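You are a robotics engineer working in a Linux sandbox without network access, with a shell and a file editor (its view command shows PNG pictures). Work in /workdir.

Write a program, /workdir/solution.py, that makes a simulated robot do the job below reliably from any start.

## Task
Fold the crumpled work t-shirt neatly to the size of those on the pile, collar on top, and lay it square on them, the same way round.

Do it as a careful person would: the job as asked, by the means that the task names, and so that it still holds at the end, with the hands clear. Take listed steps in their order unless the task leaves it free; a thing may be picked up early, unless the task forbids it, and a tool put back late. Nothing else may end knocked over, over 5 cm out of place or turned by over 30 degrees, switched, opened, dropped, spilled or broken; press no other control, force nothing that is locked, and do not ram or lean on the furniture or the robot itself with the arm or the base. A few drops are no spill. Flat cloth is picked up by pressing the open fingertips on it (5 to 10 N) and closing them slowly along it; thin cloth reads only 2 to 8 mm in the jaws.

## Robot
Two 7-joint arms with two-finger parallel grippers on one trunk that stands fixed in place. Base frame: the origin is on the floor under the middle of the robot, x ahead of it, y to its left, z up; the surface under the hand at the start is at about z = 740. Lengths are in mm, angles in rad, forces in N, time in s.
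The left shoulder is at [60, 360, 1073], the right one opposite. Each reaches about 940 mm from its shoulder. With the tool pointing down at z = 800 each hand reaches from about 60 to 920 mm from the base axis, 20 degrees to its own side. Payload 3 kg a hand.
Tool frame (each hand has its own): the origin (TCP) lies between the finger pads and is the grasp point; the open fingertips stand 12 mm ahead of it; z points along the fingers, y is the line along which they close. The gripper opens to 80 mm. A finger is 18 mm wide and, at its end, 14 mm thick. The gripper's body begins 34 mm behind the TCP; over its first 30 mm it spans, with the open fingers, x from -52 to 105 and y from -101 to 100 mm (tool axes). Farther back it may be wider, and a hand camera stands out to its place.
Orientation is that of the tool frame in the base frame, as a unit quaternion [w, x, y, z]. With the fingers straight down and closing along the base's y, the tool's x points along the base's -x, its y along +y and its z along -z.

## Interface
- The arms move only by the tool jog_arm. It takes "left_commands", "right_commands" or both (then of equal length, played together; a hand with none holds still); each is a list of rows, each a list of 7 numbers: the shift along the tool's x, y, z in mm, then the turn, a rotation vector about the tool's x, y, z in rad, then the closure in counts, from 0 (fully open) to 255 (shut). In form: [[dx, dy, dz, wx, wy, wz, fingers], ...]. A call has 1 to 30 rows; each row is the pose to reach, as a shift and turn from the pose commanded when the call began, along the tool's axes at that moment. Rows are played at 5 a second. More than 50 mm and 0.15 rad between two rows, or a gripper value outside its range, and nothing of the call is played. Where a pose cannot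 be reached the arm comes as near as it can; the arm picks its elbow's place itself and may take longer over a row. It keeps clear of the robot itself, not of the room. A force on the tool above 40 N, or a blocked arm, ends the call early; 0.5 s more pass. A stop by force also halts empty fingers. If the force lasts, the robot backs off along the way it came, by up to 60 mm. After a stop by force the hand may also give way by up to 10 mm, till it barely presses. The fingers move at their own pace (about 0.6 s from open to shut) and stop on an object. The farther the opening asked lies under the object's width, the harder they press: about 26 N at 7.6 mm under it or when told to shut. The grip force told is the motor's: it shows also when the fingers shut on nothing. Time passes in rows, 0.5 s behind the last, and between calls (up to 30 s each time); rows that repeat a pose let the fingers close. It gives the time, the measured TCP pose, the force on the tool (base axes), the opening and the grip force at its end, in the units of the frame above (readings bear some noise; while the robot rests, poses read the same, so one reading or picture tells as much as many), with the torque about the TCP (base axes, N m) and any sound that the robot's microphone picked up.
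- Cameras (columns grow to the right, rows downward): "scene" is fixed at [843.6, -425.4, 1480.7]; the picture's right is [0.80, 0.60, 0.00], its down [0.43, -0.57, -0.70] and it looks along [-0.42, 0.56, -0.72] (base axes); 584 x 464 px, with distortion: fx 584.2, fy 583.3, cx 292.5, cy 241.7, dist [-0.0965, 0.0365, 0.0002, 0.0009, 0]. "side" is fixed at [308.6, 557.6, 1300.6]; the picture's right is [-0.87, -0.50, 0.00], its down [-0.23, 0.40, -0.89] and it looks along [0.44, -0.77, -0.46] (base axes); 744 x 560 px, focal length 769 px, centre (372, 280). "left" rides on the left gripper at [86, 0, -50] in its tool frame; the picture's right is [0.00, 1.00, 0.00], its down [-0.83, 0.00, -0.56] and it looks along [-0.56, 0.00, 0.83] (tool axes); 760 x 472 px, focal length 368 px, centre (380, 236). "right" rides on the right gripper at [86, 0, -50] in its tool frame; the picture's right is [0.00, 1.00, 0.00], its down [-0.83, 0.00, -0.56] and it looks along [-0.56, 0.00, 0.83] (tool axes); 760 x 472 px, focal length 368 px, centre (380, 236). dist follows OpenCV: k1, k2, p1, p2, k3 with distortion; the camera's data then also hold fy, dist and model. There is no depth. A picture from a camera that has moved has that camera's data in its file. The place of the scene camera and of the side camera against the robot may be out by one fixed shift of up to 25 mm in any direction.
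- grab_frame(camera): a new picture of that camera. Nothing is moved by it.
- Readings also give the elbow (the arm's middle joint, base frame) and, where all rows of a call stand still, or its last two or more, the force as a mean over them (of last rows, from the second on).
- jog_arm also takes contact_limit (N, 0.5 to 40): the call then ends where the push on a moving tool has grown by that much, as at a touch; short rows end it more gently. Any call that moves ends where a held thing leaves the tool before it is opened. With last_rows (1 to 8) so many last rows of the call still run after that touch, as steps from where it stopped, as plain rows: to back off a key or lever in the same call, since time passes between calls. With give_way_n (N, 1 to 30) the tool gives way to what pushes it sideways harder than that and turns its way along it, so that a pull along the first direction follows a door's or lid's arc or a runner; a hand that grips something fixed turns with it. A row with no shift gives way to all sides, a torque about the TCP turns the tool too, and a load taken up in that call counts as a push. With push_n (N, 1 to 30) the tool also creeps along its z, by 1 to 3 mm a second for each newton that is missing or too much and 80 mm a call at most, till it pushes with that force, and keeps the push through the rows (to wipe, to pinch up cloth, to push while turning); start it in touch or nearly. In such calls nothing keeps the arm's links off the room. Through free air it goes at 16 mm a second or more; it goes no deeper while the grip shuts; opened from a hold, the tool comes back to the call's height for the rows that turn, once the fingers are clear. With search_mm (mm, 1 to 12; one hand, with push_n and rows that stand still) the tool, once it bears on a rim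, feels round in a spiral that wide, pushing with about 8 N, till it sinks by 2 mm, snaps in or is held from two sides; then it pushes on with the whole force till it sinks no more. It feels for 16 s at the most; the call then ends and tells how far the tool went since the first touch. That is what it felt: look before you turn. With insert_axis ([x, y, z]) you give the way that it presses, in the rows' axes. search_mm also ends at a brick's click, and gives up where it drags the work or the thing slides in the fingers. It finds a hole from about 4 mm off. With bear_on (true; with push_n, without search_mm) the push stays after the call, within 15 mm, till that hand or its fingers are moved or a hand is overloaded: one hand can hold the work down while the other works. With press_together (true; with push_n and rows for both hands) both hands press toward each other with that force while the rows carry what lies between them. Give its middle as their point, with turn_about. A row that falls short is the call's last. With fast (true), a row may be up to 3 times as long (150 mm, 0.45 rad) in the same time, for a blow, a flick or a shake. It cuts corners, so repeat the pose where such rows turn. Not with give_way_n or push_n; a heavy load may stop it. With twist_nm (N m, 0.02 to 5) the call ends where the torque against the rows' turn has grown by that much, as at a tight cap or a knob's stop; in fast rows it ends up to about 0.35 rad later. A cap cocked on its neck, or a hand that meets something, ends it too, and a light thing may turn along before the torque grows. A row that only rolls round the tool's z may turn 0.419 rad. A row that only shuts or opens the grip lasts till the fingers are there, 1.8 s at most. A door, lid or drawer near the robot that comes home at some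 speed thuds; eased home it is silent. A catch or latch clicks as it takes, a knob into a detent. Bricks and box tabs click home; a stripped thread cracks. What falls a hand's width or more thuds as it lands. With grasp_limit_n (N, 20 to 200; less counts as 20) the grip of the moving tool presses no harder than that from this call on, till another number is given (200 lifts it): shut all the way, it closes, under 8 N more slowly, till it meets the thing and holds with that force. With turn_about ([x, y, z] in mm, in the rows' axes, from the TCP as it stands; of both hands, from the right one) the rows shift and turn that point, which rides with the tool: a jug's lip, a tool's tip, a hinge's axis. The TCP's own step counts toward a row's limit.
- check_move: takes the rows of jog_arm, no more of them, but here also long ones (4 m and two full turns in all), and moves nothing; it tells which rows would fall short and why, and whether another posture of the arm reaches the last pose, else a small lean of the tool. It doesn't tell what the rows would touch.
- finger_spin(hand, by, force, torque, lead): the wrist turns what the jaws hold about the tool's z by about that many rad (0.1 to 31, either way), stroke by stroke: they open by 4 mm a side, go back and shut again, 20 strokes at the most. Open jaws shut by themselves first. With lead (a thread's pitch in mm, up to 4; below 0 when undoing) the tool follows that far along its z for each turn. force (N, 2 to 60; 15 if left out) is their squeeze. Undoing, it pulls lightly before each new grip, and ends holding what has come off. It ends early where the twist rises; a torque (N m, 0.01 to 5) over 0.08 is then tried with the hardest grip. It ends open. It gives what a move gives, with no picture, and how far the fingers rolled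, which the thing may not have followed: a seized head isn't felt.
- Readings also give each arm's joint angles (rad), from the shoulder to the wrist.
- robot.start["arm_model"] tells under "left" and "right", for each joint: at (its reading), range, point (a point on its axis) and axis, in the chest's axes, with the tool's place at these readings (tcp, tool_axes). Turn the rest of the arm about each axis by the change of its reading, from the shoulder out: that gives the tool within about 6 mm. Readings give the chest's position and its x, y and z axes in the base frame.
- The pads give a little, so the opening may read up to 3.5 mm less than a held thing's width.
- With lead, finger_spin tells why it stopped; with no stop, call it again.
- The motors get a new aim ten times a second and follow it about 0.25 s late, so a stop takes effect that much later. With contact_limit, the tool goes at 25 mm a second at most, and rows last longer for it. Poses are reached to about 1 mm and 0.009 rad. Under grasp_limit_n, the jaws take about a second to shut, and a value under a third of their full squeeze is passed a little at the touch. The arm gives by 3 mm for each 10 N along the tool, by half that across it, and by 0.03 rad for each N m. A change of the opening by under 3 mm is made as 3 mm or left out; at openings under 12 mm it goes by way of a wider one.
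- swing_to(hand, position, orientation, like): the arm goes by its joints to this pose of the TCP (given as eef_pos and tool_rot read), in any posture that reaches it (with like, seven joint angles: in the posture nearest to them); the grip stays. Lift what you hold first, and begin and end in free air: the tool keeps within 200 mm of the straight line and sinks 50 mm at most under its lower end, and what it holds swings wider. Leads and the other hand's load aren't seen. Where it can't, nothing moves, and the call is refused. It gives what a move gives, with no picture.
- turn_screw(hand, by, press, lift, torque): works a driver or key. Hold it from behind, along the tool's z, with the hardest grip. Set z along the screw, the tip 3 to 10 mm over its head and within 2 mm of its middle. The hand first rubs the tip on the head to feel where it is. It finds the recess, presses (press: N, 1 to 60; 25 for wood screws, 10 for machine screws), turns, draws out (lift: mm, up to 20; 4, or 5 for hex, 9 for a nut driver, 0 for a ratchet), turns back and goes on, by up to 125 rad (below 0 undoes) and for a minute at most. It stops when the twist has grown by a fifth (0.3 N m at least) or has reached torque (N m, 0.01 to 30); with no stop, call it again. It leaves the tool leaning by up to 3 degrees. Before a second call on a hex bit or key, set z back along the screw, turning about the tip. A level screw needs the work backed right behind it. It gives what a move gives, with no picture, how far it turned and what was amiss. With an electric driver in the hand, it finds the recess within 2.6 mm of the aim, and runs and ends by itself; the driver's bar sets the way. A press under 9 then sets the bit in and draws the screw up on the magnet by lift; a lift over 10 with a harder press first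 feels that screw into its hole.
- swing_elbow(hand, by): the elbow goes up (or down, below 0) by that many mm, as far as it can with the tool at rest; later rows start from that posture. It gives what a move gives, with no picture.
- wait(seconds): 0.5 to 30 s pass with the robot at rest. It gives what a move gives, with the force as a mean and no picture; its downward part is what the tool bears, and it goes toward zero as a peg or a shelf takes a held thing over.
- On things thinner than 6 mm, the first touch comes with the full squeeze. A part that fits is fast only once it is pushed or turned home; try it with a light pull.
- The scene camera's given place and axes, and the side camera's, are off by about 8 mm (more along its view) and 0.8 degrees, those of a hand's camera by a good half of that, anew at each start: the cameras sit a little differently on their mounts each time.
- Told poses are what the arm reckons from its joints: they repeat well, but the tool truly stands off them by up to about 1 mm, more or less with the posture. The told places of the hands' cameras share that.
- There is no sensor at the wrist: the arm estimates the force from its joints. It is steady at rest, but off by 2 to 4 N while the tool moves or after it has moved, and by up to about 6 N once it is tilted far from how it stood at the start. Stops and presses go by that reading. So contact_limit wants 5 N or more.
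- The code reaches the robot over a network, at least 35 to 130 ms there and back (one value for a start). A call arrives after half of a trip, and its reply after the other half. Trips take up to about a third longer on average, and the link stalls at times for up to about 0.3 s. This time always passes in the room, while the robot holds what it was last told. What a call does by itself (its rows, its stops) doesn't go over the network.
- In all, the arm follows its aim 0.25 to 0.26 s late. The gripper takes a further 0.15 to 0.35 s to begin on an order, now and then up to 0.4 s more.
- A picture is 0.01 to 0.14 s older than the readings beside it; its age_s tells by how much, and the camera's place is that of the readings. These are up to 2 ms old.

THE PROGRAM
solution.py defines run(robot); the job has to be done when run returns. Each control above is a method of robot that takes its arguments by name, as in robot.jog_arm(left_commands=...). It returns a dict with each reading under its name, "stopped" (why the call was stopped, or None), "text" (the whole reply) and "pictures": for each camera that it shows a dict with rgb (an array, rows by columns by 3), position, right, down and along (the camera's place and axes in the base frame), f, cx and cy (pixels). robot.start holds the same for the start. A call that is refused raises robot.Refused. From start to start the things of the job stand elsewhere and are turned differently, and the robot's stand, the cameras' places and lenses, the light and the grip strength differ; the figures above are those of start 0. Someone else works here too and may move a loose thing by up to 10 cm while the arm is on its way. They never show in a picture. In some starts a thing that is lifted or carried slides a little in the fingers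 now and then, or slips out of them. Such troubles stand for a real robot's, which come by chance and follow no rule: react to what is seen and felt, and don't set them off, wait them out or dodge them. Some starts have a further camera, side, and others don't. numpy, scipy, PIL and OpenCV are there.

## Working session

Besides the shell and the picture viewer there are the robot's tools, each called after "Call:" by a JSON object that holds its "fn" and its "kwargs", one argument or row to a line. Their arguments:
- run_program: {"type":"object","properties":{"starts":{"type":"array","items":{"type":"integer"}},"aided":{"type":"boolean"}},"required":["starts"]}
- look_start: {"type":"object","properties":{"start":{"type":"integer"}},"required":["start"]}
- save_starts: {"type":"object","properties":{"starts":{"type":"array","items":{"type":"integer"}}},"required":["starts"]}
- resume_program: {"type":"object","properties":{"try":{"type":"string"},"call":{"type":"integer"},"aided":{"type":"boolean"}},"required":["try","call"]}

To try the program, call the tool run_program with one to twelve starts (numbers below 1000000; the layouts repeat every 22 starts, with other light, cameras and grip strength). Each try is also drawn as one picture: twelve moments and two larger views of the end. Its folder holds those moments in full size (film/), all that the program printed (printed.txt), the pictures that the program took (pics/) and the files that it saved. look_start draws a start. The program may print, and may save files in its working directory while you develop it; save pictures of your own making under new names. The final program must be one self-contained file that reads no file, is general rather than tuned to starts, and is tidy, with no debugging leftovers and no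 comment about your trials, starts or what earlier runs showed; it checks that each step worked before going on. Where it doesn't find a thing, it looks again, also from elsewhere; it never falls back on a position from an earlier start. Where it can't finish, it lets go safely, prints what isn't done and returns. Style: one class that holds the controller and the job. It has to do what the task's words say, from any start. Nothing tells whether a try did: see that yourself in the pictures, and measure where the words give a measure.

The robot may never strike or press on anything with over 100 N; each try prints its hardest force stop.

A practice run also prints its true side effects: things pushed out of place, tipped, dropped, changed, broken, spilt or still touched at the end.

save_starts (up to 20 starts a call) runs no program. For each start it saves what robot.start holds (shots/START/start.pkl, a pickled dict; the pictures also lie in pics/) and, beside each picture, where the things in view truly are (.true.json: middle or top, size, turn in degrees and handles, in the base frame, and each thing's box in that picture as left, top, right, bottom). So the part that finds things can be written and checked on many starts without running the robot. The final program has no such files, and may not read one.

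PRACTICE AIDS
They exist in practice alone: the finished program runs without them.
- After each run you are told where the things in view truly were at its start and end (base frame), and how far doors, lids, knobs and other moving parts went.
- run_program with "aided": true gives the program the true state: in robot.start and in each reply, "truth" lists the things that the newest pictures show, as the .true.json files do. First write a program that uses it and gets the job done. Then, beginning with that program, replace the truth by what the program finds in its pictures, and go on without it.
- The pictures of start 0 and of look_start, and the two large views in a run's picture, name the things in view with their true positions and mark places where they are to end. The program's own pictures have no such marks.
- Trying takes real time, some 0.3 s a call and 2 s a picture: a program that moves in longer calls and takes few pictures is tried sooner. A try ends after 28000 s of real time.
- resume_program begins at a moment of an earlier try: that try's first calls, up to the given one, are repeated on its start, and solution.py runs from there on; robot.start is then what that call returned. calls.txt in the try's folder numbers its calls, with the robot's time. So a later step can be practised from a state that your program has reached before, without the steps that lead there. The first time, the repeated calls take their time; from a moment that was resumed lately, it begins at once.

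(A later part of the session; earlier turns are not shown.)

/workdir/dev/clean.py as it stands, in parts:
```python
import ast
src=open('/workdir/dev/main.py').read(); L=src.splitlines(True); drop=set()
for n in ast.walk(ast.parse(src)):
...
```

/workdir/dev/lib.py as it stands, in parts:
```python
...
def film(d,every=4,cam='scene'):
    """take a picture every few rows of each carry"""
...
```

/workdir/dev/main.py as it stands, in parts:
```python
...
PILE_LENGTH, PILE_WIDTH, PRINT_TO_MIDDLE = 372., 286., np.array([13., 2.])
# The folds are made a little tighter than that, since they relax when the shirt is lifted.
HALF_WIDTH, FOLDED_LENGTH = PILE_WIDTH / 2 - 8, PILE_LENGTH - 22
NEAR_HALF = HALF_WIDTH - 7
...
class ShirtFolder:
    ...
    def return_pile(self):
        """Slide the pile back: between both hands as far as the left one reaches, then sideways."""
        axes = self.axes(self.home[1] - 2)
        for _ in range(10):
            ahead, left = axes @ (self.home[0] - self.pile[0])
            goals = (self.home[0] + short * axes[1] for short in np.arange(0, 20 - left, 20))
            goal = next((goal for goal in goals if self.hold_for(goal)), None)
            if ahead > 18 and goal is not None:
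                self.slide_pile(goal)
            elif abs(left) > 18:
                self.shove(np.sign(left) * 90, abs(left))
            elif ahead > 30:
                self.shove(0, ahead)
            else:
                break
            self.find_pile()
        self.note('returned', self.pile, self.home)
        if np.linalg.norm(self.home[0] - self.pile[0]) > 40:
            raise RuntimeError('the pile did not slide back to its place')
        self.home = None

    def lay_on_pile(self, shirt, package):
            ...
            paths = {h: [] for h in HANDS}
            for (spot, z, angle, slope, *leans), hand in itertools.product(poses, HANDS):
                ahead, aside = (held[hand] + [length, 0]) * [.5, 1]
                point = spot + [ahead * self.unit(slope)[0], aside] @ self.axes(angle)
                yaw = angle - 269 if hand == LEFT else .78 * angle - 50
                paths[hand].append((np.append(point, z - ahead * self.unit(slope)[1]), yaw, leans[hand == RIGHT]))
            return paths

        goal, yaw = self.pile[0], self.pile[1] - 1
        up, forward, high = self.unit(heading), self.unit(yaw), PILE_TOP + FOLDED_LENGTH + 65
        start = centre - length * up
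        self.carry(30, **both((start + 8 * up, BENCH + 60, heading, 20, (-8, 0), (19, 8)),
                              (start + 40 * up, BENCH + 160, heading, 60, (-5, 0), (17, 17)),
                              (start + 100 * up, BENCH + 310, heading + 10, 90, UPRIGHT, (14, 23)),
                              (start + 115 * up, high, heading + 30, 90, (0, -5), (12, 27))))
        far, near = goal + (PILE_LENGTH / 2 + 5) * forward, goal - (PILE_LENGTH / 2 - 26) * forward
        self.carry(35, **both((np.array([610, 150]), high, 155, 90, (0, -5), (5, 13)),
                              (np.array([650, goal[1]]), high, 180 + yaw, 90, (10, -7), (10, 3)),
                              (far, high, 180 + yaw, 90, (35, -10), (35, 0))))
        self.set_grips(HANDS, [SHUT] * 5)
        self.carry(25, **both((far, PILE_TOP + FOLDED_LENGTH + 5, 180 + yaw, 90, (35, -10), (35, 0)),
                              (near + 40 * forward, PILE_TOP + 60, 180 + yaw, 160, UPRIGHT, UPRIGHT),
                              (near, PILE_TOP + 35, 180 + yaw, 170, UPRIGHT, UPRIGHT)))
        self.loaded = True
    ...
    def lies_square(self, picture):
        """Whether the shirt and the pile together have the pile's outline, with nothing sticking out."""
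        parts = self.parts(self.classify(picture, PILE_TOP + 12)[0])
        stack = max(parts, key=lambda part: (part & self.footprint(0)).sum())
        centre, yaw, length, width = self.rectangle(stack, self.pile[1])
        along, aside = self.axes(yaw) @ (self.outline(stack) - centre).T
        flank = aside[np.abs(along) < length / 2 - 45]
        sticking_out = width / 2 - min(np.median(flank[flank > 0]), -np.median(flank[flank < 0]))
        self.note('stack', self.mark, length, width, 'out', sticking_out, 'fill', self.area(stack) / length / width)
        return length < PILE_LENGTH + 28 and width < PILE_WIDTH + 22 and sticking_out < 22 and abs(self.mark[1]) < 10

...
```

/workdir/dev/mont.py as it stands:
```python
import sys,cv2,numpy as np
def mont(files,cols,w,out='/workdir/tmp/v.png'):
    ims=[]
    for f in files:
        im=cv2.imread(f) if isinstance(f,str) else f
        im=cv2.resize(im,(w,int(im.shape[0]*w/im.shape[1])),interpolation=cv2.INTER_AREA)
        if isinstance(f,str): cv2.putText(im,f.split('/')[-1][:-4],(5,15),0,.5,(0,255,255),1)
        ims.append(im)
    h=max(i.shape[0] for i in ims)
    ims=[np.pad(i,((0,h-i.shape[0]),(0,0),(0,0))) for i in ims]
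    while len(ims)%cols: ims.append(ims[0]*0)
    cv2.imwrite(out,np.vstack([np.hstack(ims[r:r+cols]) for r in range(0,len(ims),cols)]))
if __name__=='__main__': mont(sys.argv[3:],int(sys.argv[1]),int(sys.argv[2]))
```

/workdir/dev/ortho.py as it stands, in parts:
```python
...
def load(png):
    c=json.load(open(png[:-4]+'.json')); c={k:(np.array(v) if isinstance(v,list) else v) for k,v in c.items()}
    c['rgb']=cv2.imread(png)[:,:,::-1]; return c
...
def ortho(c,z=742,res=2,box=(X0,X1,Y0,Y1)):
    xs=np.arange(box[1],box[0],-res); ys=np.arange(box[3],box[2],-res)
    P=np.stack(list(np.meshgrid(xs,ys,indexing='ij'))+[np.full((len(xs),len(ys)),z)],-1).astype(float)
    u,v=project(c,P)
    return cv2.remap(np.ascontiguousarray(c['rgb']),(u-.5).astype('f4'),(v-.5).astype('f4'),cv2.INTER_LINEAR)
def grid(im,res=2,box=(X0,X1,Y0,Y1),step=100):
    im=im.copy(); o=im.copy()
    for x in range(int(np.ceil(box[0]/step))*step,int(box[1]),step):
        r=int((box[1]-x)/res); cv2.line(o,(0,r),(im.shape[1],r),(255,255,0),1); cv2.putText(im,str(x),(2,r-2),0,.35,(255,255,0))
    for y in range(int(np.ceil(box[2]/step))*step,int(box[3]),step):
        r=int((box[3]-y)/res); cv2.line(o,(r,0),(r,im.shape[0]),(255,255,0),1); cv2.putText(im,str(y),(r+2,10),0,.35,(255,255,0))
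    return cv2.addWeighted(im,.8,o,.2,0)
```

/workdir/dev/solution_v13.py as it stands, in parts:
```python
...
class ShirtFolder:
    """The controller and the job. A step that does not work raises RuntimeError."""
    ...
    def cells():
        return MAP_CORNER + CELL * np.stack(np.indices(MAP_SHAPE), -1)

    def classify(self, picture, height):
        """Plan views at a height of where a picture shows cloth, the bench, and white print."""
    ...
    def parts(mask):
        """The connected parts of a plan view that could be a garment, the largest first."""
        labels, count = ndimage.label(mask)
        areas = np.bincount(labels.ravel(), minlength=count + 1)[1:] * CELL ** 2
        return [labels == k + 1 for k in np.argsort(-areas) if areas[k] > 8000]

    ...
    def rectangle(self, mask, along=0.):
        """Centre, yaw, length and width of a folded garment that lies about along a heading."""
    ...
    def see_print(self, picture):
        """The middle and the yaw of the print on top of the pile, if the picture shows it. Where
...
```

View /workdir/tmp/v.png

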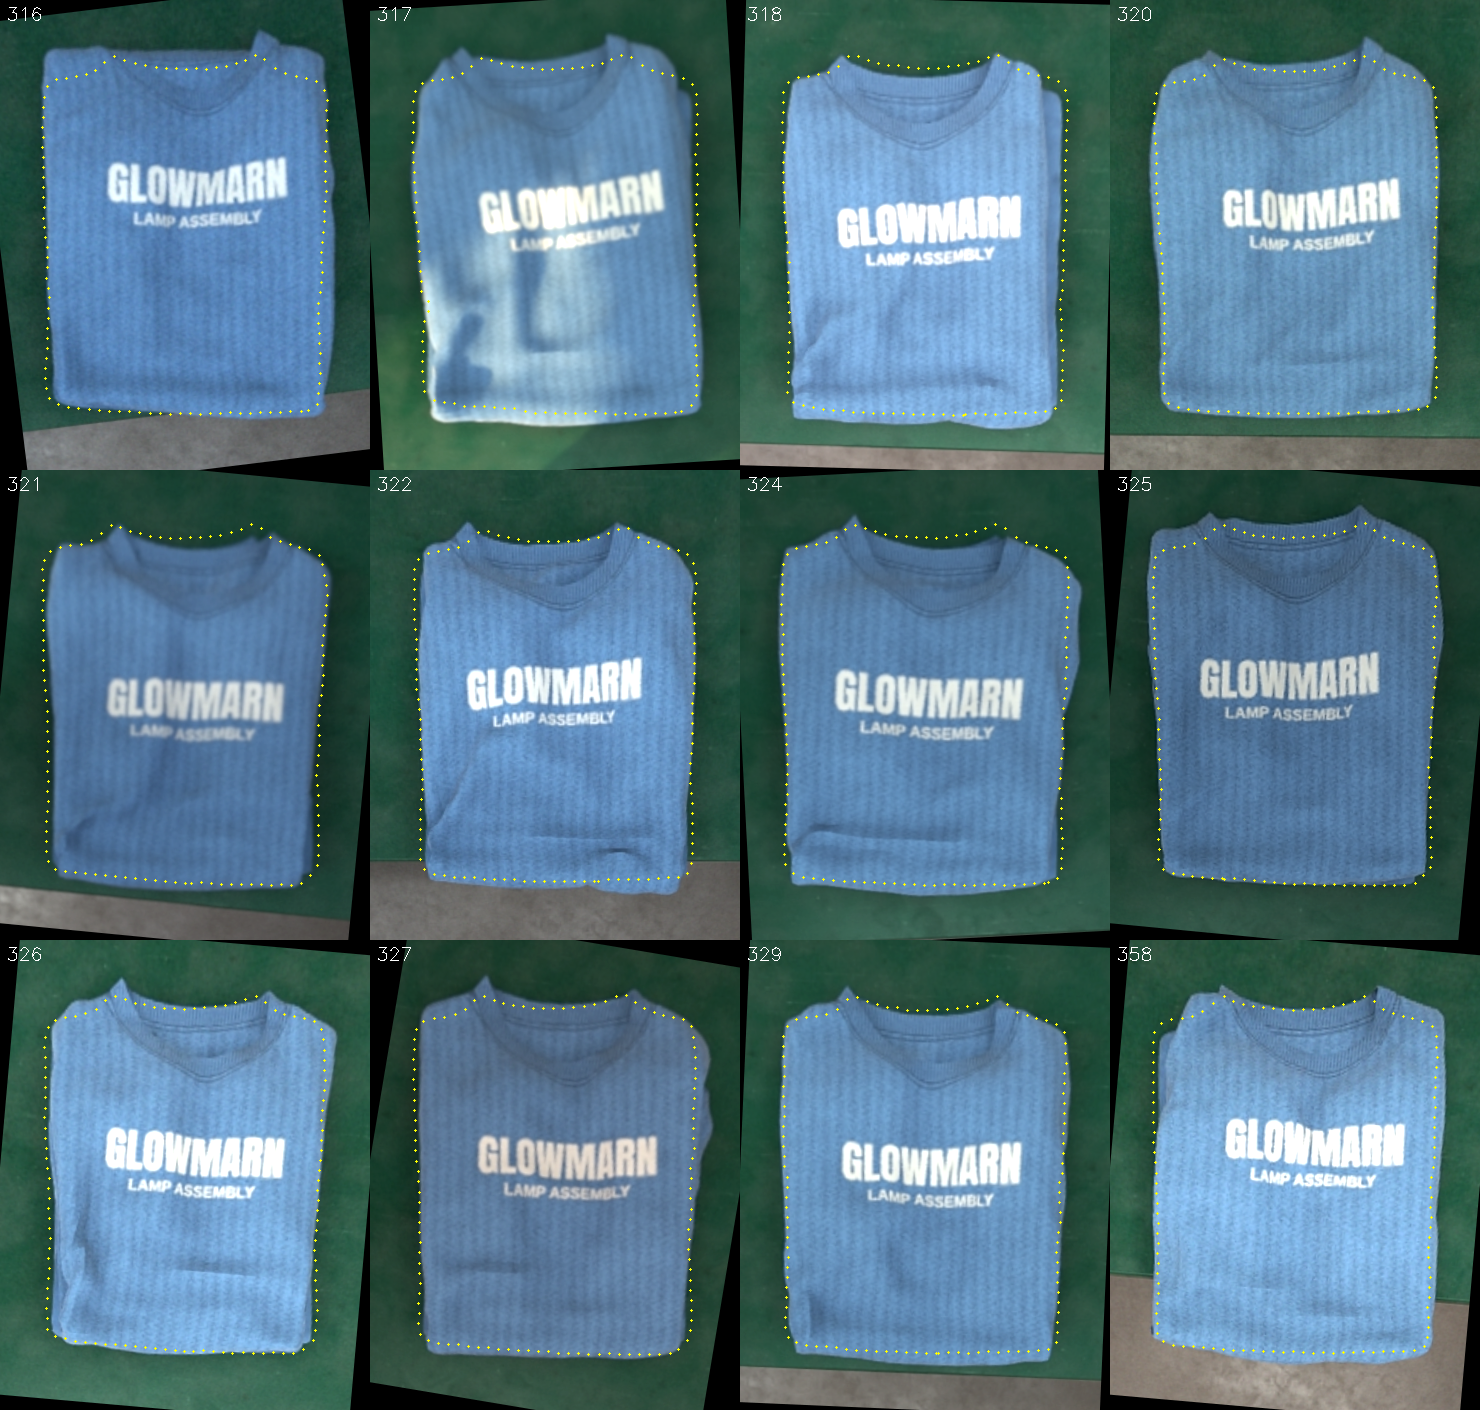

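```bash
cd /workdir; f=$(ls shots/*/pics/*right*.true.json shots/*/*.true.json 2>/dev/null | head -1); ls shots | head -30 | tr '\n' ' '; for g in $(find shots/0 shots/1 -name '*scene*.true.json' | head -1); do python3 -c "
import json,sys
for t in (lambda d: d if isinstance(d,list) else d.get('things',d))(json.load(open('$g'))): print(t)"; done
python3 - <<'E'
import sys,glob; sys.path.insert(0,'/workdir/dev')
from ortho import *
from mont import mont
ims=[]
for st in ('316','325','321'):
    d=f'/workdir/runs/081_start{st}'
    fs=[x for x in sorted(glob.glob(d+'/pics/*.png'),key=lambda x:int(x.split('/')[-1].split('_')[0])) if '/000_' not in x]
    k=max(i for i,x in enumerate(fs) if 'left' in x.split('/')[-1])
    box=(450,930,-320,60)
    for p,z in ((fs[k-1],772),(fs[k+1],790)):
        ims.append(grid(ortho(load(p),z,1.,box),1.,box,50)[:,:,::-1].copy())
mont(ims,6,ims[0].shape[1])
E
```

```text
0 1 10 100 1000 11 12 13 14 15 16 17 18 19 2 20 21 22 23 24 3 4 45 5 6 7 8 9 {'name': 'blue work t-shirt', 'centre': [704.0, 23.0, 752.0], 'corners': [[854.0, 215.0, 742.0], [707.0, 310.0, 758.0], [548.0, -189.0, 750.0], [758.0, -225.0, 753.0]], 'top_z': 792.0, 'own_corners': [[614.0, -223.0, 741.0], [780.0, -123.0, 742.0], [794.0, 165.0, 744.0], [648.0, -180.0, 741.0]], 'lies_open': 0.33, 'neck': [828.0, 139.0, 742.0], 'box': [225, 252, 564, 490]}
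{'name': 'folded work t-shirt', 'centre': [790.0, -491.0, 769.0], 'size': [286.0, 372.0, 20.0], 'yaw': -93.0, 'tilt': 0, 'foot_top_z': [760.0, 779.0]}
```

View /workdir/tmp/v.png

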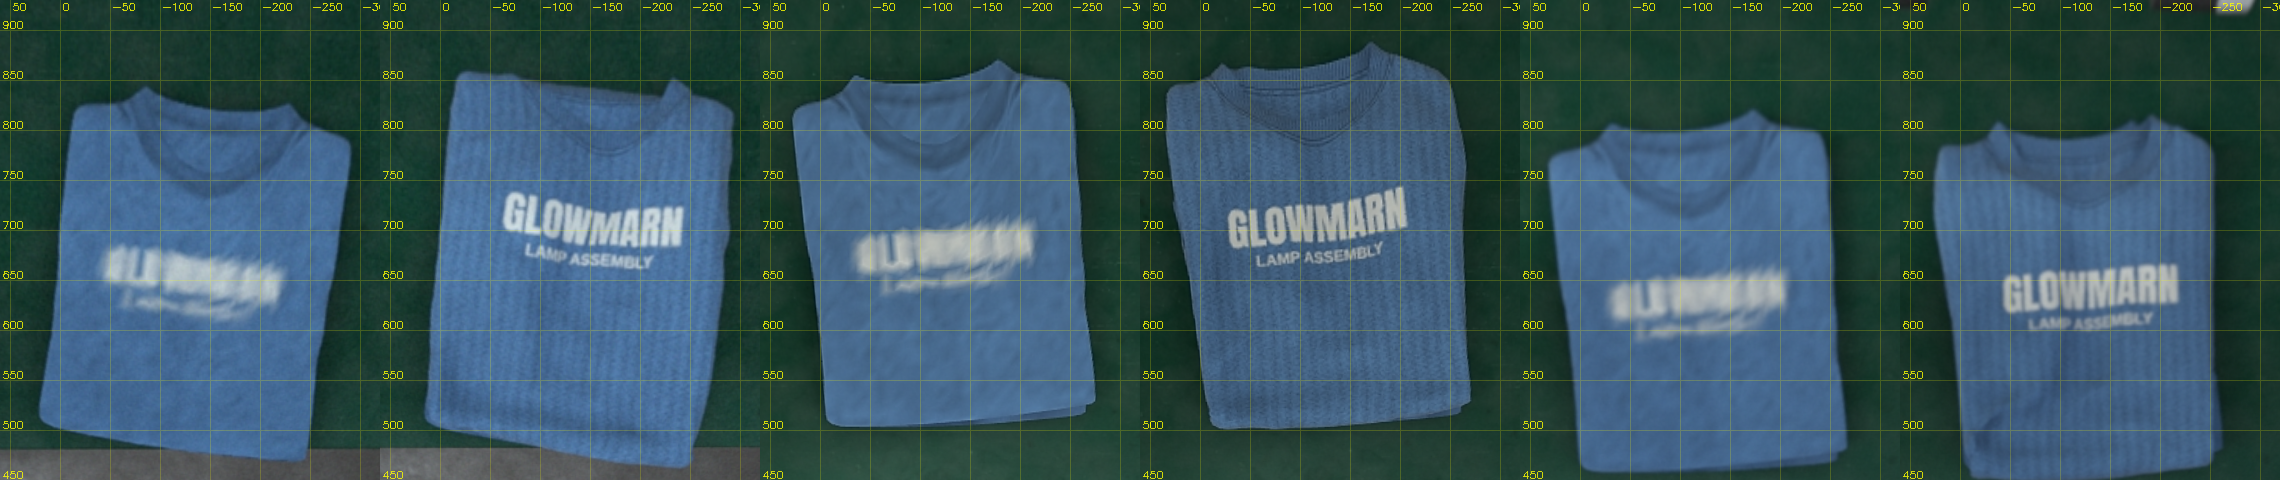

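```bash
cd /workdir; for g in $(find shots/14 -name '*.true.json'); do python3 -c "
import json
d=json.load(open('$g'))
for t in (d if isinstance(d,list) else d.get('things',d)):
    if 'folded' in t['name']: print(t)"; done
python3 - <<'E'
import sys,glob; sys.path.insert(0,'/workdir/dev')
from ortho import *
from mont import mont
import solution_v13 as S
f=S.ShirtFolder.__new__(S.ShirtFolder)
ims=[]
for d in sorted(glob.glob('/workdir/runs/081_start*')):
    st=d[-3:]
    fs=[x for x in sorted(glob.glob(d+'/pics/*.png'),key=lambda x:int(x.split('/')[-1].split('_')[0])) if '/000_' not in x]
    k=max(i for i,x in enumerate(fs) if 'left' in x.split('/')[-1])
    p=load(fs[k]); m=min(f.parts(f.classify(p,755)[0]),key=lambda m:abs(f.cells()[m].mean(0)[1]-320))
    c,y,L,W=f.rectangle(m,90); print(st,c.round(),y,round(L),round(W))
    box=(c[0]-165,c[0]+165,c[1]-210,c[1]+210)
    im=cv2.convertScaleAbs(ortho(p,755,1.,box)[:,:,::-1].copy(),alpha=1.3); cv2.putText(im,st,(6,20),0,.6,(255,255,255),1); ims.append(im)
    if st=='322':
        for x in fs[:4]+fs[-3:]:
            if 'right' in x.split('/')[-1]:
                q=load(x); print(x[-14:],[ (np.round(f.rectangle(m)[0]),np.round(f.rectangle(m)[1:])) for m in f.parts(f.classify(q,779)[0])])
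mont(ims,4,ims[0].shape[1])
E
```

```text
{'name': 'folded work t-shirt', 'centre': [821.0, -526.0, 769.0], 'size': [286.0, 372.0, 20.0], 'yaw': -92.0, 'tilt': 0, 'foot_top_z': [760.0, 779.0], 'box': [0, 290, 98, 429]}
{'name': 'folded work t-shirt', 'centre': [821.0, -526.0, 769.0], 'size': [286.0, 372.0, 20.0], 'yaw': -92.0, 'tilt': 0, 'foot_top_z': [760.0, 779.0], 'box': [-15, 427, 181, 489]}
{'name': 'folded work t-shirt', 'centre': [821.0, -526.0, 769.0], 'size': [286.0, 372.0, 20.0], 'yaw': -92.0, 'tilt': 0, 'foot_top_z': [760.0, 779.0], 'box': [101, 199, 355, 391]}
{'name': 'folded work t-shirt', 'centre': [821.0, -526.0, 769.0], 'size': [286.0, 372.0, 20.0], 'yaw': -92.0, 'tilt': 0, 'foot_top_z': [760.0, 779.0]}
316 [620. 299.] 90.5 366 272
317 [571. 337.] 90.0 366 274
318 [608. 308.] 89.5 357 263
320 [605. 290.] 92.0 362 276
321 [563. 320.] 89.5 356 257
322 [664. 315.] 90.0 366 272
/003_right.png [(array([ 798., -527.]), array([ -1., 357., 279.])), (array([706., -70.]), array([  0., 240., 504.]))]
/006_right.png [(array([ 805., -529.]), array([ -1., 356., 282.])), (array([ 688., -292.]), array([  0., 192.,  68.]))]
/008_right.png [(array([ 808., -530.]), array([ -1., 358., 284.])), (array([ 715., -209.]), array([  0., 242., 234.]))]
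/011_right.png [(array([705., -35.]), array([ -1., 242., 566.])), (array([ 799., -525.]), array([ -1., 359., 278.]))]
/219_right.png [(array([ 835., -244.]), array([  0., 378., 284.]))]
/227_right.png [(array([ 841., -523.]), array([ -5., 378., 285.]))]
/229_right.png [(array([ 840., -523.]), array([ -5., 379., 285.]))]
324 [567. 329.] 90.5 352 259
325 [571. 311.] 90.5 362 268
326 [567. 322.] 91.0 357 257
327 [564. 324.] 89.5 360 261
329 [623. 308.] 90.0 360 266
358 [694. 310.] 91.0 364 279
```

View /workdir/tmp/v.png

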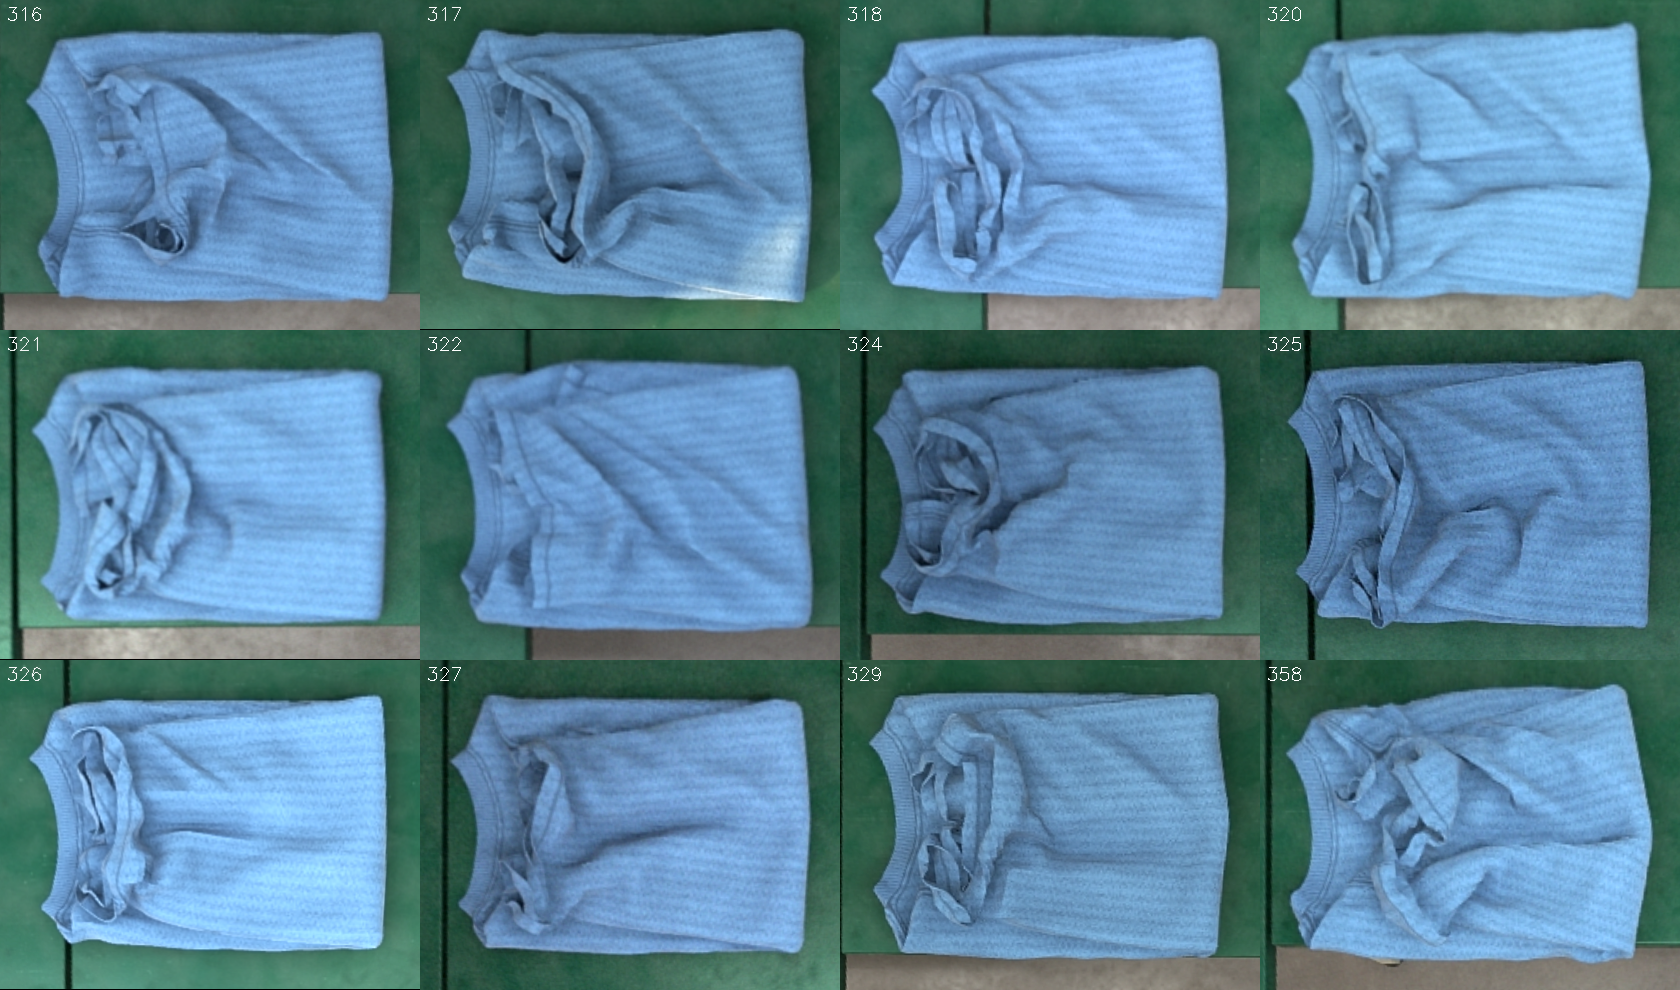

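```bash
cd /workdir; python3 - <<'E'
import sys,glob; sys.path.insert(0,'/workdir/dev')
from ortho import *
from mont import mont
import solution_v13 as S
f=S.ShirtFolder.__new__(S.ShirtFolder); f.pile=None
for st in ('322','318','329'):
    d='/workdir/runs/081_start'+st
    fs=[x for x in sorted(glob.glob(d+'/pics/*.png'),key=lambda x:int(x.split('/')[-1].split('_')[0])) if '/000_' not in x]
    k=max(i for i,x in enumerate(fs) if 'left' in x.split('/')[-1])
    for i,x in enumerate(fs):
        if 'right' in x.split('/')[-1]:
            f.loaded=i>k; q=load(x)
            try: r=f.see_print(q)
            except RuntimeError: r=None
            rs=[f.rectangle(m) for m in f.parts(f.classify(q,779+11*f.loaded)[0])]
            rs=[r_ for r_ in rs if 330<r_[2]<420 and 260<r_[3]<320]
            if r: print(st,x[-13:],np.round(q['position']),'print',r[0].round(),round(r[1],1),[(a[0].round().tolist(),a[1]) for a in rs])
E
tail -n 42 runs/081_start322/calls.txt | cut -c1-200
```

```text
322 003_right.png [ 486. -451. 1336.] print [ 803. -526.] -1.4 [([798.0, -527.0], np.float64(-1.0))]
322 006_right.png [ 600. -524. 1320.] print [ 806. -527.] -1.5 [([805.0, -529.0], np.float64(-1.0))]
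322 008_right.png [ 600. -524. 1320.] print [ 808. -527.] -1.2 [([808.0, -530.0], np.float64(-1.0))]
322 011_right.png [ 436. -375. 1336.] print [ 804. -525.] -1.2 [([799.0, -525.0], np.float64(-1.0))]
322 031_right.png [ 614. -522. 1321.] print [ 808. -528.] -1.4 [([807.0, -531.0], np.float64(-0.5))]
322 171_right.png [ 614. -523. 1320.] print [ 808. -528.] -1.5 [([809.0, -529.0], np.float64(-2.0))]
322 180_right.png [ 612. -134. 1316.] print [ 836. -131.] -0.2 [([836.0, -132.0], np.float64(0.0))]
322 190_right.png [ 515. -131. 1336.] print [ 678. -134.] 0.3 [([683.0, -133.0], np.float64(0.0))]
322 209_right.png [ 527. -130. 1336.] print [ 699. -135.] 3.7 [([682.0, -134.0], np.float64(-0.5))]
322 219_right.png [ 617. -246. 1324.] print [ 847. -246.] 4.0 [([831.0, -245.0], np.float64(0.0))]
322 227_right.png [ 614. -522. 1321.] print [ 852. -526.] -0.3 [([837.0, -523.0], np.float64(-5.5))]
322 229_right.png [ 615. -520. 1321.] print [ 852. -525.] -0.2 [([836.0, -523.0], np.float64(-5.0))]
318 004_right.png [ 486. -450. 1336.] print [ 743. -610.] -0.9 [([745.0, -610.0], np.float64(0.0))]
318 006_right.png [ 601. -609. 1320.] print [ 747. -609.] -0.4 [([752.0, -611.0], np.float64(-1.0))]
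318 009_right.png [ 600. -608. 1319.] print [ 747. -611.] -0.7 [([751.0, -613.0], np.float64(0.0))]
318 011_right.png [ 436. -458. 1336.] print [ 743. -610.] -1.2 [([743.0, -608.0], np.float64(0.0))]
318 032_right.png [ 584. -605. 1324.] print [ 745. -608.] -0.5 [([750.0, -610.0], np.float64(0.0))]
318 170_right.png [ 585. -603. 1324.] print [ 744. -608.] -0.5 [([748.0, -610.0], np.float64(0.0))]
318 179_right.png [ 601. -134. 1320.] print [ 768. -130.] 0.3 [([784.0, -129.0], np.float64(0.0))]
318 189_right.png [ 517. -130. 1337.] print [ 687. -130.] 1.1 [([693.0, -129.0], np.float64(1.5))]
318 208_right.png [ 536. -127. 1336.] print [ 700. -136.] 6.1 [([690.0, -126.0], np.float64(0.5))]
318 219_right.png [ 602. -346. 1333.] print [ 767. -353.] 5.8 [([757.0, -342.0], np.float64(0.0))]
318 226_right.png [ 582. -604. 1324.] print [ 755. -608.] 2.3 [([747.0, -601.0], np.float64(-1.0))]
318 228_right.png [ 581. -598. 1324.] print [ 755. -608.] 2.6 [([747.0, -599.0], np.float64(-1.5))]
329 003_right.png [ 486. -450. 1336.] print [ 777. -444.] -1.2 [([776.0, -446.0], np.float64(-1.0))]
329 006_right.png [ 600. -442. 1319.] print [ 774. -453.] -1.1 [([775.0, -457.0], np.float64(0.0))]
329 008_right.png [ 600. -442. 1320.] print [ 767. -441.] -1.2 [([768.0, -444.0], np.float64(-0.5))]
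329 011_right.png [ 436. -292. 1336.] print [ 777. -441.] -1.1 [([774.0, -443.0], np.float64(-0.5))]
329 031_right.png [ 618. -441. 1325.] print [ 778. -445.] -1.1 [([782.0, -447.0], np.float64(-0.5))]
329 170_right.png [ 613. -446. 1328.] print [ 778. -445.] -1.1 [([781.0, -447.0], np.float64(-0.5))]
329 178_right.png [ 612. -133. 1316.] print [ 796. -126.] 0.1 [([815.0, -127.0], np.float64(0.0))]
329 188_right.png [ 516. -129. 1337.] print [ 714. -127.] 1.1 [([720.0, -127.0], np.float64(1.5))]
329 198_right.png [ 520. -130. 1336.] print [ 679. -126.] 1.8 [([686.0, -126.0], np.float64(2.0))]
329 217_right.png [ 522. -128. 1336.] print [ 692. -137.] 1.7 [([685.0, -123.0], np.float64(0.0))]
329 228_right.png [ 618. -327. 1327.] print [ 796. -336.] 2.3 [([788.0, -323.0], np.float64(0.0))]
329 235_right.png [ 613. -446. 1327.] print [ 783. -452.] -2.3 [([777.0, -438.0], np.float64(-4.5))]
329 237_right.png [ 608. -443. 1328.] print [ 783. -452.] -2.4 [([777.0, -438.0], np.float64(-4.5))]
150 347.6 s jog_arm
151 349.9 s swing_to
152 353.2 s swing_to
153 353.3 s grab_frame
154 356.3 s swing_to
155 359.2 s swing_to
156 359.3 s grab_frame
157 364.9 s swing_to
158 368.4 s swing_to
159 370.1 s jog_arm
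160 371.4 s jog_arm
161 373.6 s jog_arm
162 377.7 s jog_arm
163 384.2 s jog_arm
164 385.8 s jog_arm
165 391.3 s jog_arm
166 393.1 s jog_arm
167 394.0 s jog_arm
168 396.5 s swing_to
169 399.4 s swing_to
170 399.4 s grab_frame
171 402.0 s swing_to
172 405.7 s swing_to
173 407.6 s jog_arm
174 410.1 s jog_arm
175 416.0 s jog_arm
176 417.4 s jog_arm
177 420.5 s swing_to
178 423.9 s swing_to
179 424.0 s grab_frame
180 426.4 s swing_to
181 427.7 s jog_arm
182 440.3 s jog_arm
183 441.7 s jog_arm
184 443.0 s jog_arm
185 445.2 s swing_to
186 445.3 s grab_frame
187 446.1 s swing_to
188 446.1 s grab_frame
189 447.4 s jog_arm
190 448.6 s jog_arm
191 451.7 s swing_to
```

```bash
cd /workdir; ls runs/081_start324/film | tail -4; python3 - <<'E'
import cv2,glob
im=cv2.imread('/workdir/runs/081_start324/film.png'); print(im.shape)
E
```

```text
08_238s.png
09_300s.png
10_361s.png
11_448s.png
(1000, 1280, 3)
```

View /workdir/runs/081_start324/film.png

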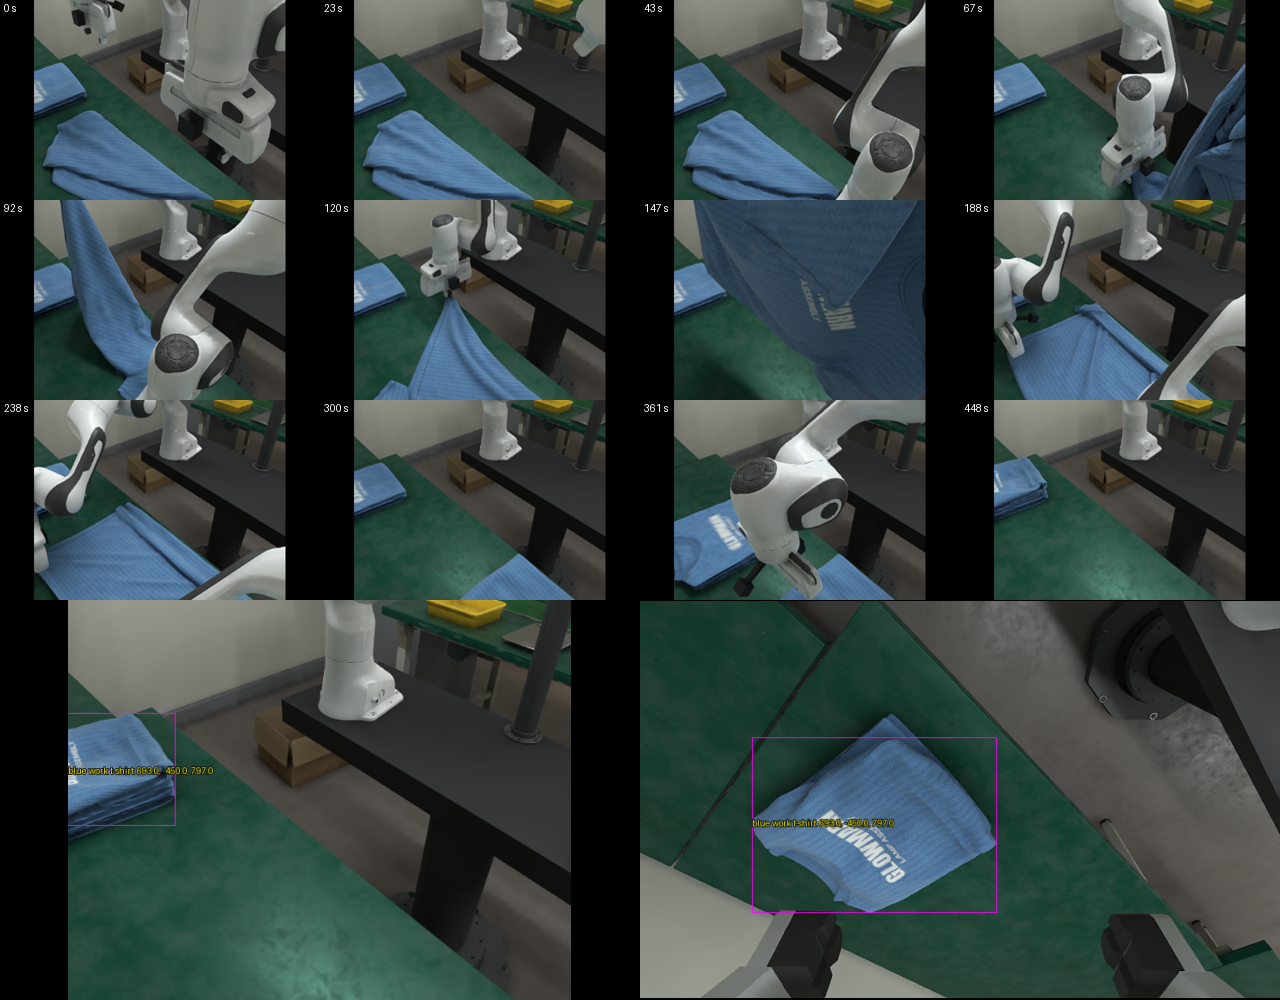

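```bash
cd /workdir; python3 - <<'E'
import cv2,glob,sys,numpy as np
sys.path.insert(0,'dev')
from mont import mont
ims=[]
for d in sorted(glob.glob('/workdir/runs/081_start*')):
    im=cv2.imread(d+'/film.png')[600:]
    a=cv2.resize(cv2.convertScaleAbs(im,alpha=1.3),(960,300),interpolation=cv2.INTER_AREA); cv2.putText(a,d[-3:],(4,20),0,.6,(255,255,255),1); ims.append(a)
mont(ims,2,960)
E
```

```text
(no output)
```

View /workdir/tmp/v.png

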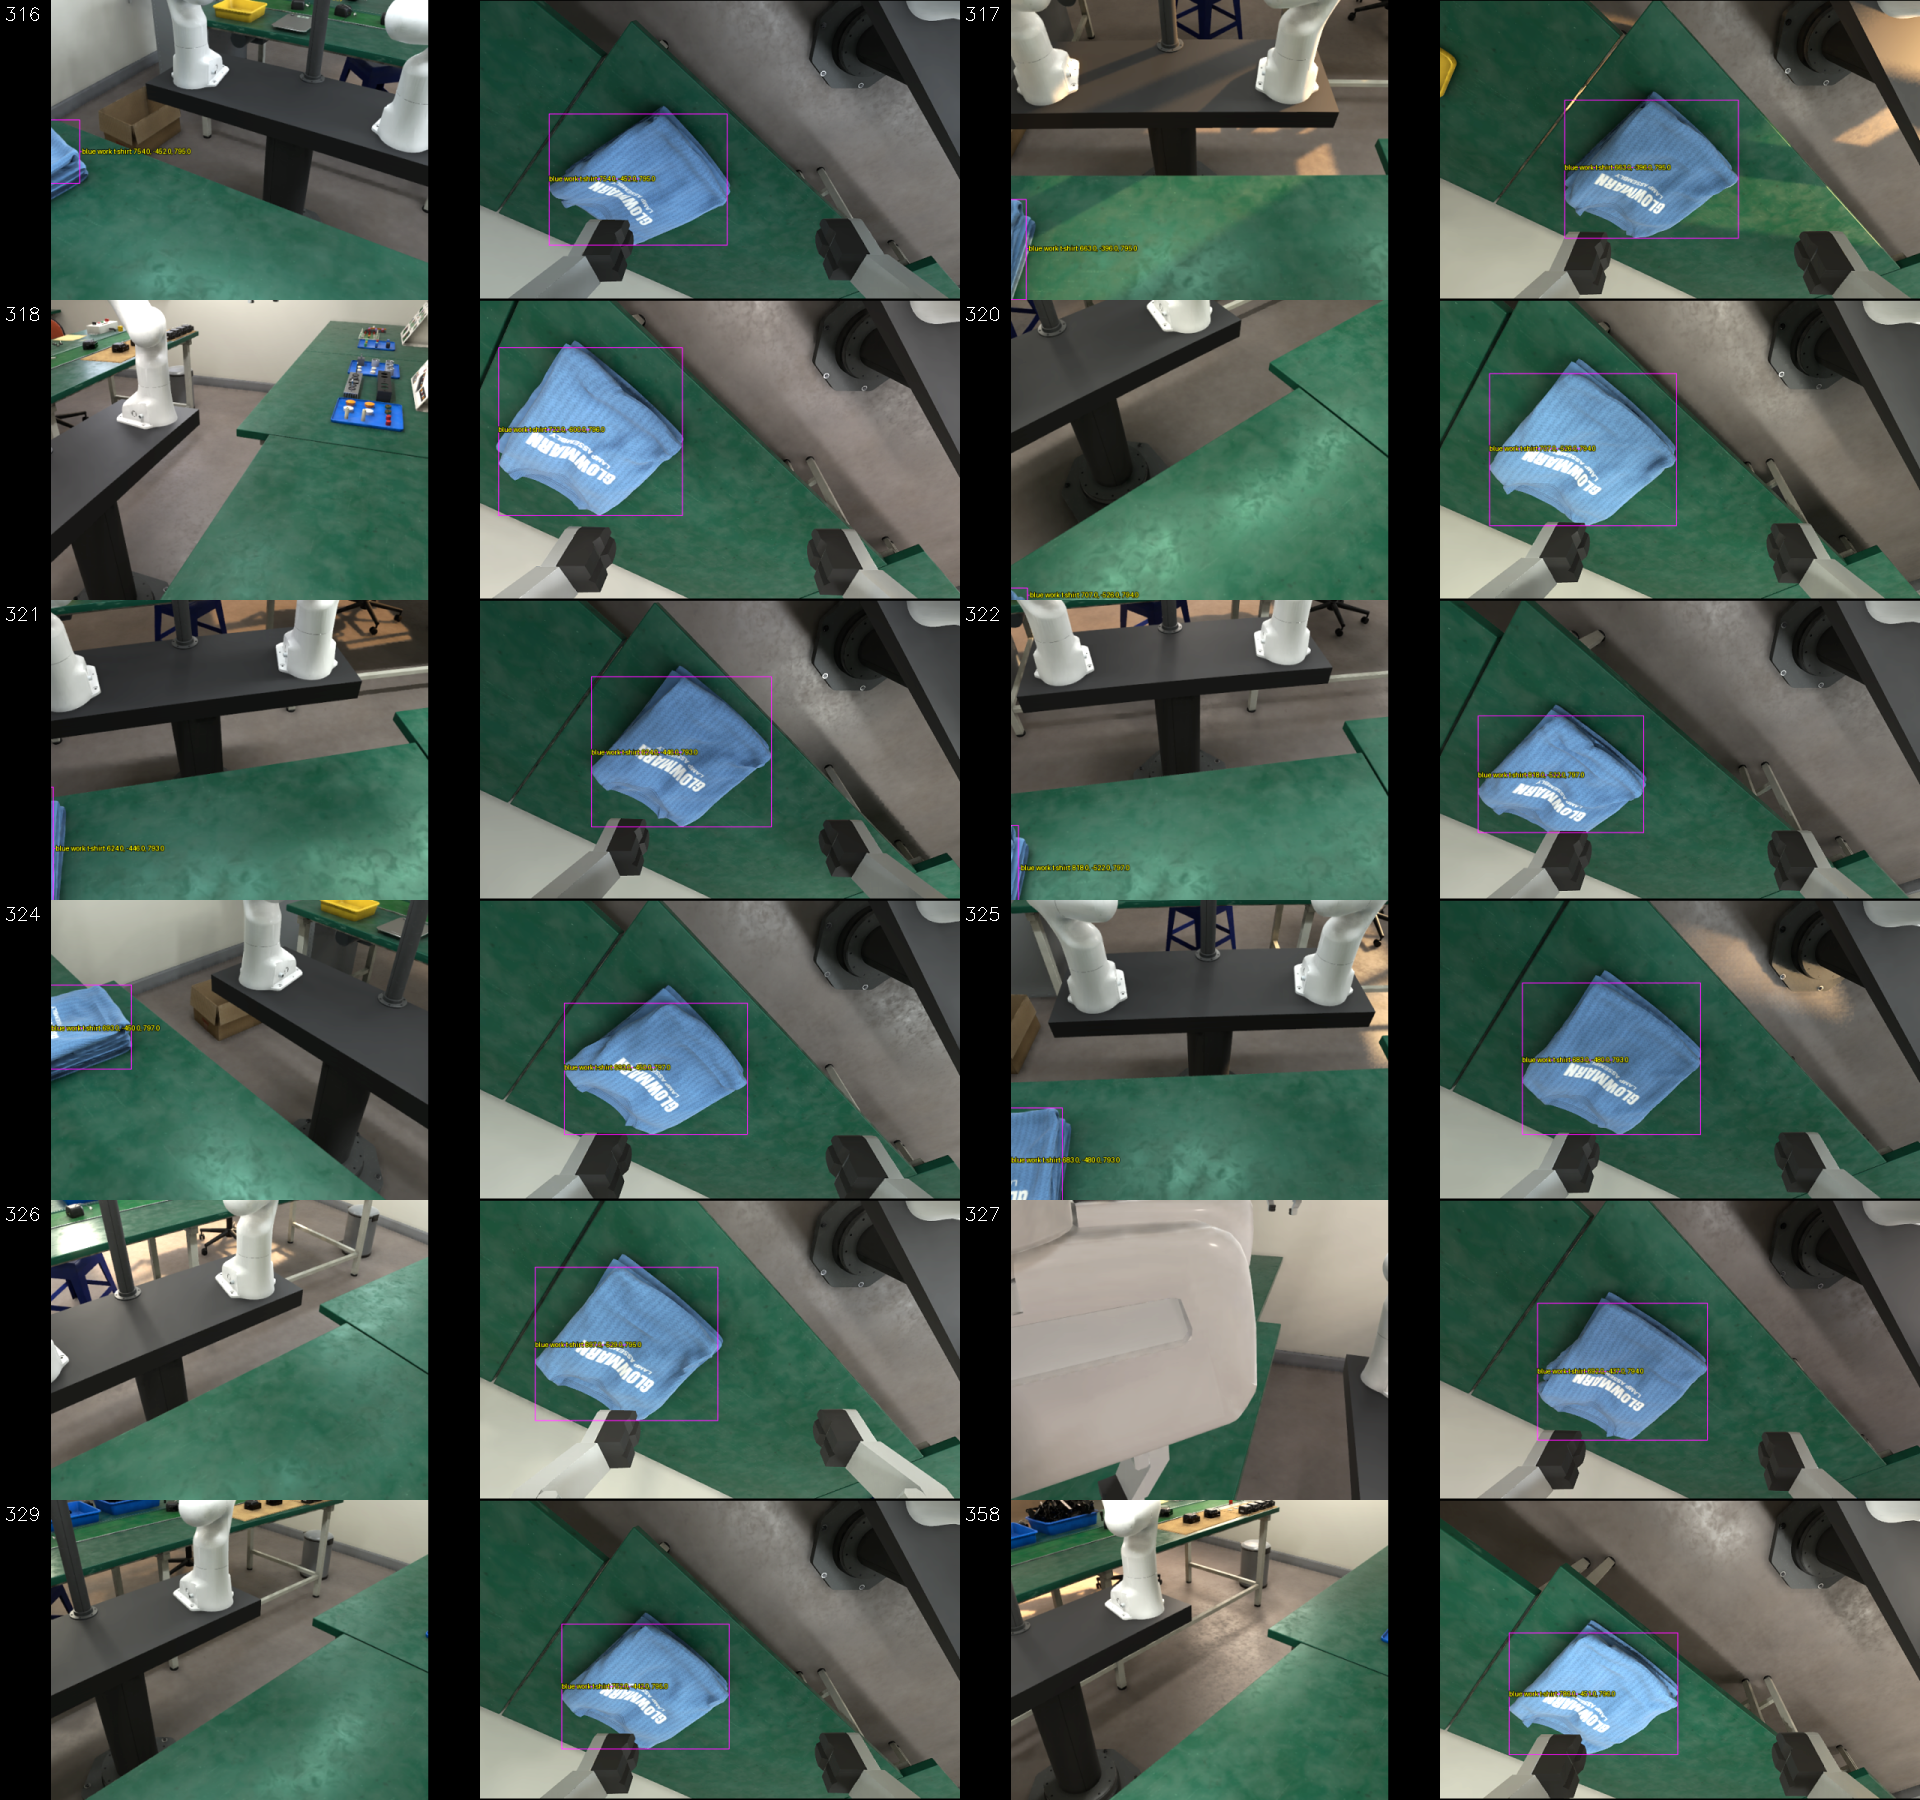

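```bash
cd /workdir; for d in runs/07[78]_start*; do grep -q ' stack ' $d/log.txt && grep '  T ' $d/log.txt | tail -1 | sed 's/.* top \([0-9]*\) .*/\1/'; done | tr '\n' ' '; python3 - <<'E'
s=open('dev/main.py').read()
def rep(a,b):
    global s
    assert s.count(a)==1,(a,s.count(a))
    s=s.replace(a,b)
rep("PILE_WIDTH / 2 - 8, PILE_LENGTH - 22","PILE_WIDTH / 2 - 8, PILE_LENGTH - 30")
rep("goal, yaw = self.pile[0], self.pile[1] - 1\n","goal, yaw = self.pile\n")
rep("(PILE_LENGTH / 2 - 26) * forward","(PILE_LENGTH / 2 - 27) * forward")
rep("if ahead > 18 and goal is not None:","if not -24 < ahead <= 18 and goal is not None:")
rep("length < PILE_LENGTH + 28 and","length < PILE_LENGTH + 16 and")
open('dev/main.py','w').write(s)
E
sed -n '/def return_pile/,/def lay_on_pile/p' dev/main.py
python3 - <<'E'
import sys,glob; sys.path.insert(0,'/workdir/dev')
from ortho import *
import solution_v13 as S
f=S.ShirtFolder.__new__(S.ShirtFolder)
E
grep -hE '^[0-9]+ stack' runs/07[7-9]*/log.txt | sed 's/.*\] \([0-9]*\) \([0-9]*\) out.*/\1/' | sort -n | tr '\n' ' '
```

```text
821 832 821 826 824 818 821 823 820 820 820 824 824 821 826 821     def return_pile(self):
        """Slide the pile back: between both hands as far as the left one reaches, then sideways."""
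        axes = self.axes(self.home[1] - 2)
        for _ in range(10):
            ahead, left = axes @ (self.home[0] - self.pile[0])
            goals = (self.home[0] + short * axes[1] for short in np.arange(0, 20 - left, 20))
            goal = next((goal for goal in goals if self.hold_for(goal)), None)
            if not -24 < ahead <= 18 and goal is not None:
                self.slide_pile(goal)
            elif abs(left) > 18:
                self.shove(np.sign(left) * 90, abs(left))
            elif ahead > 30:
                self.shove(0, ahead)
            else:
                break
            self.find_pile()
        self.note('returned', self.pile, self.home)
        if np.linalg.norm(self.home[0] - self.pile[0]) > 40:
            raise RuntimeError('the pile did not slide back to its place')
        self.home = None

    def lay_on_pile(self, shirt, package):
363 363 365 366 367 367 368 369 371 371 372 373 373 374 374 375 375 375 375 376 376 376 377 377 377 377 378 378 378 378 378 378 379 379 380 381 382 383 384 384 385 386 386 387 387 388 388 396 396 400 
```

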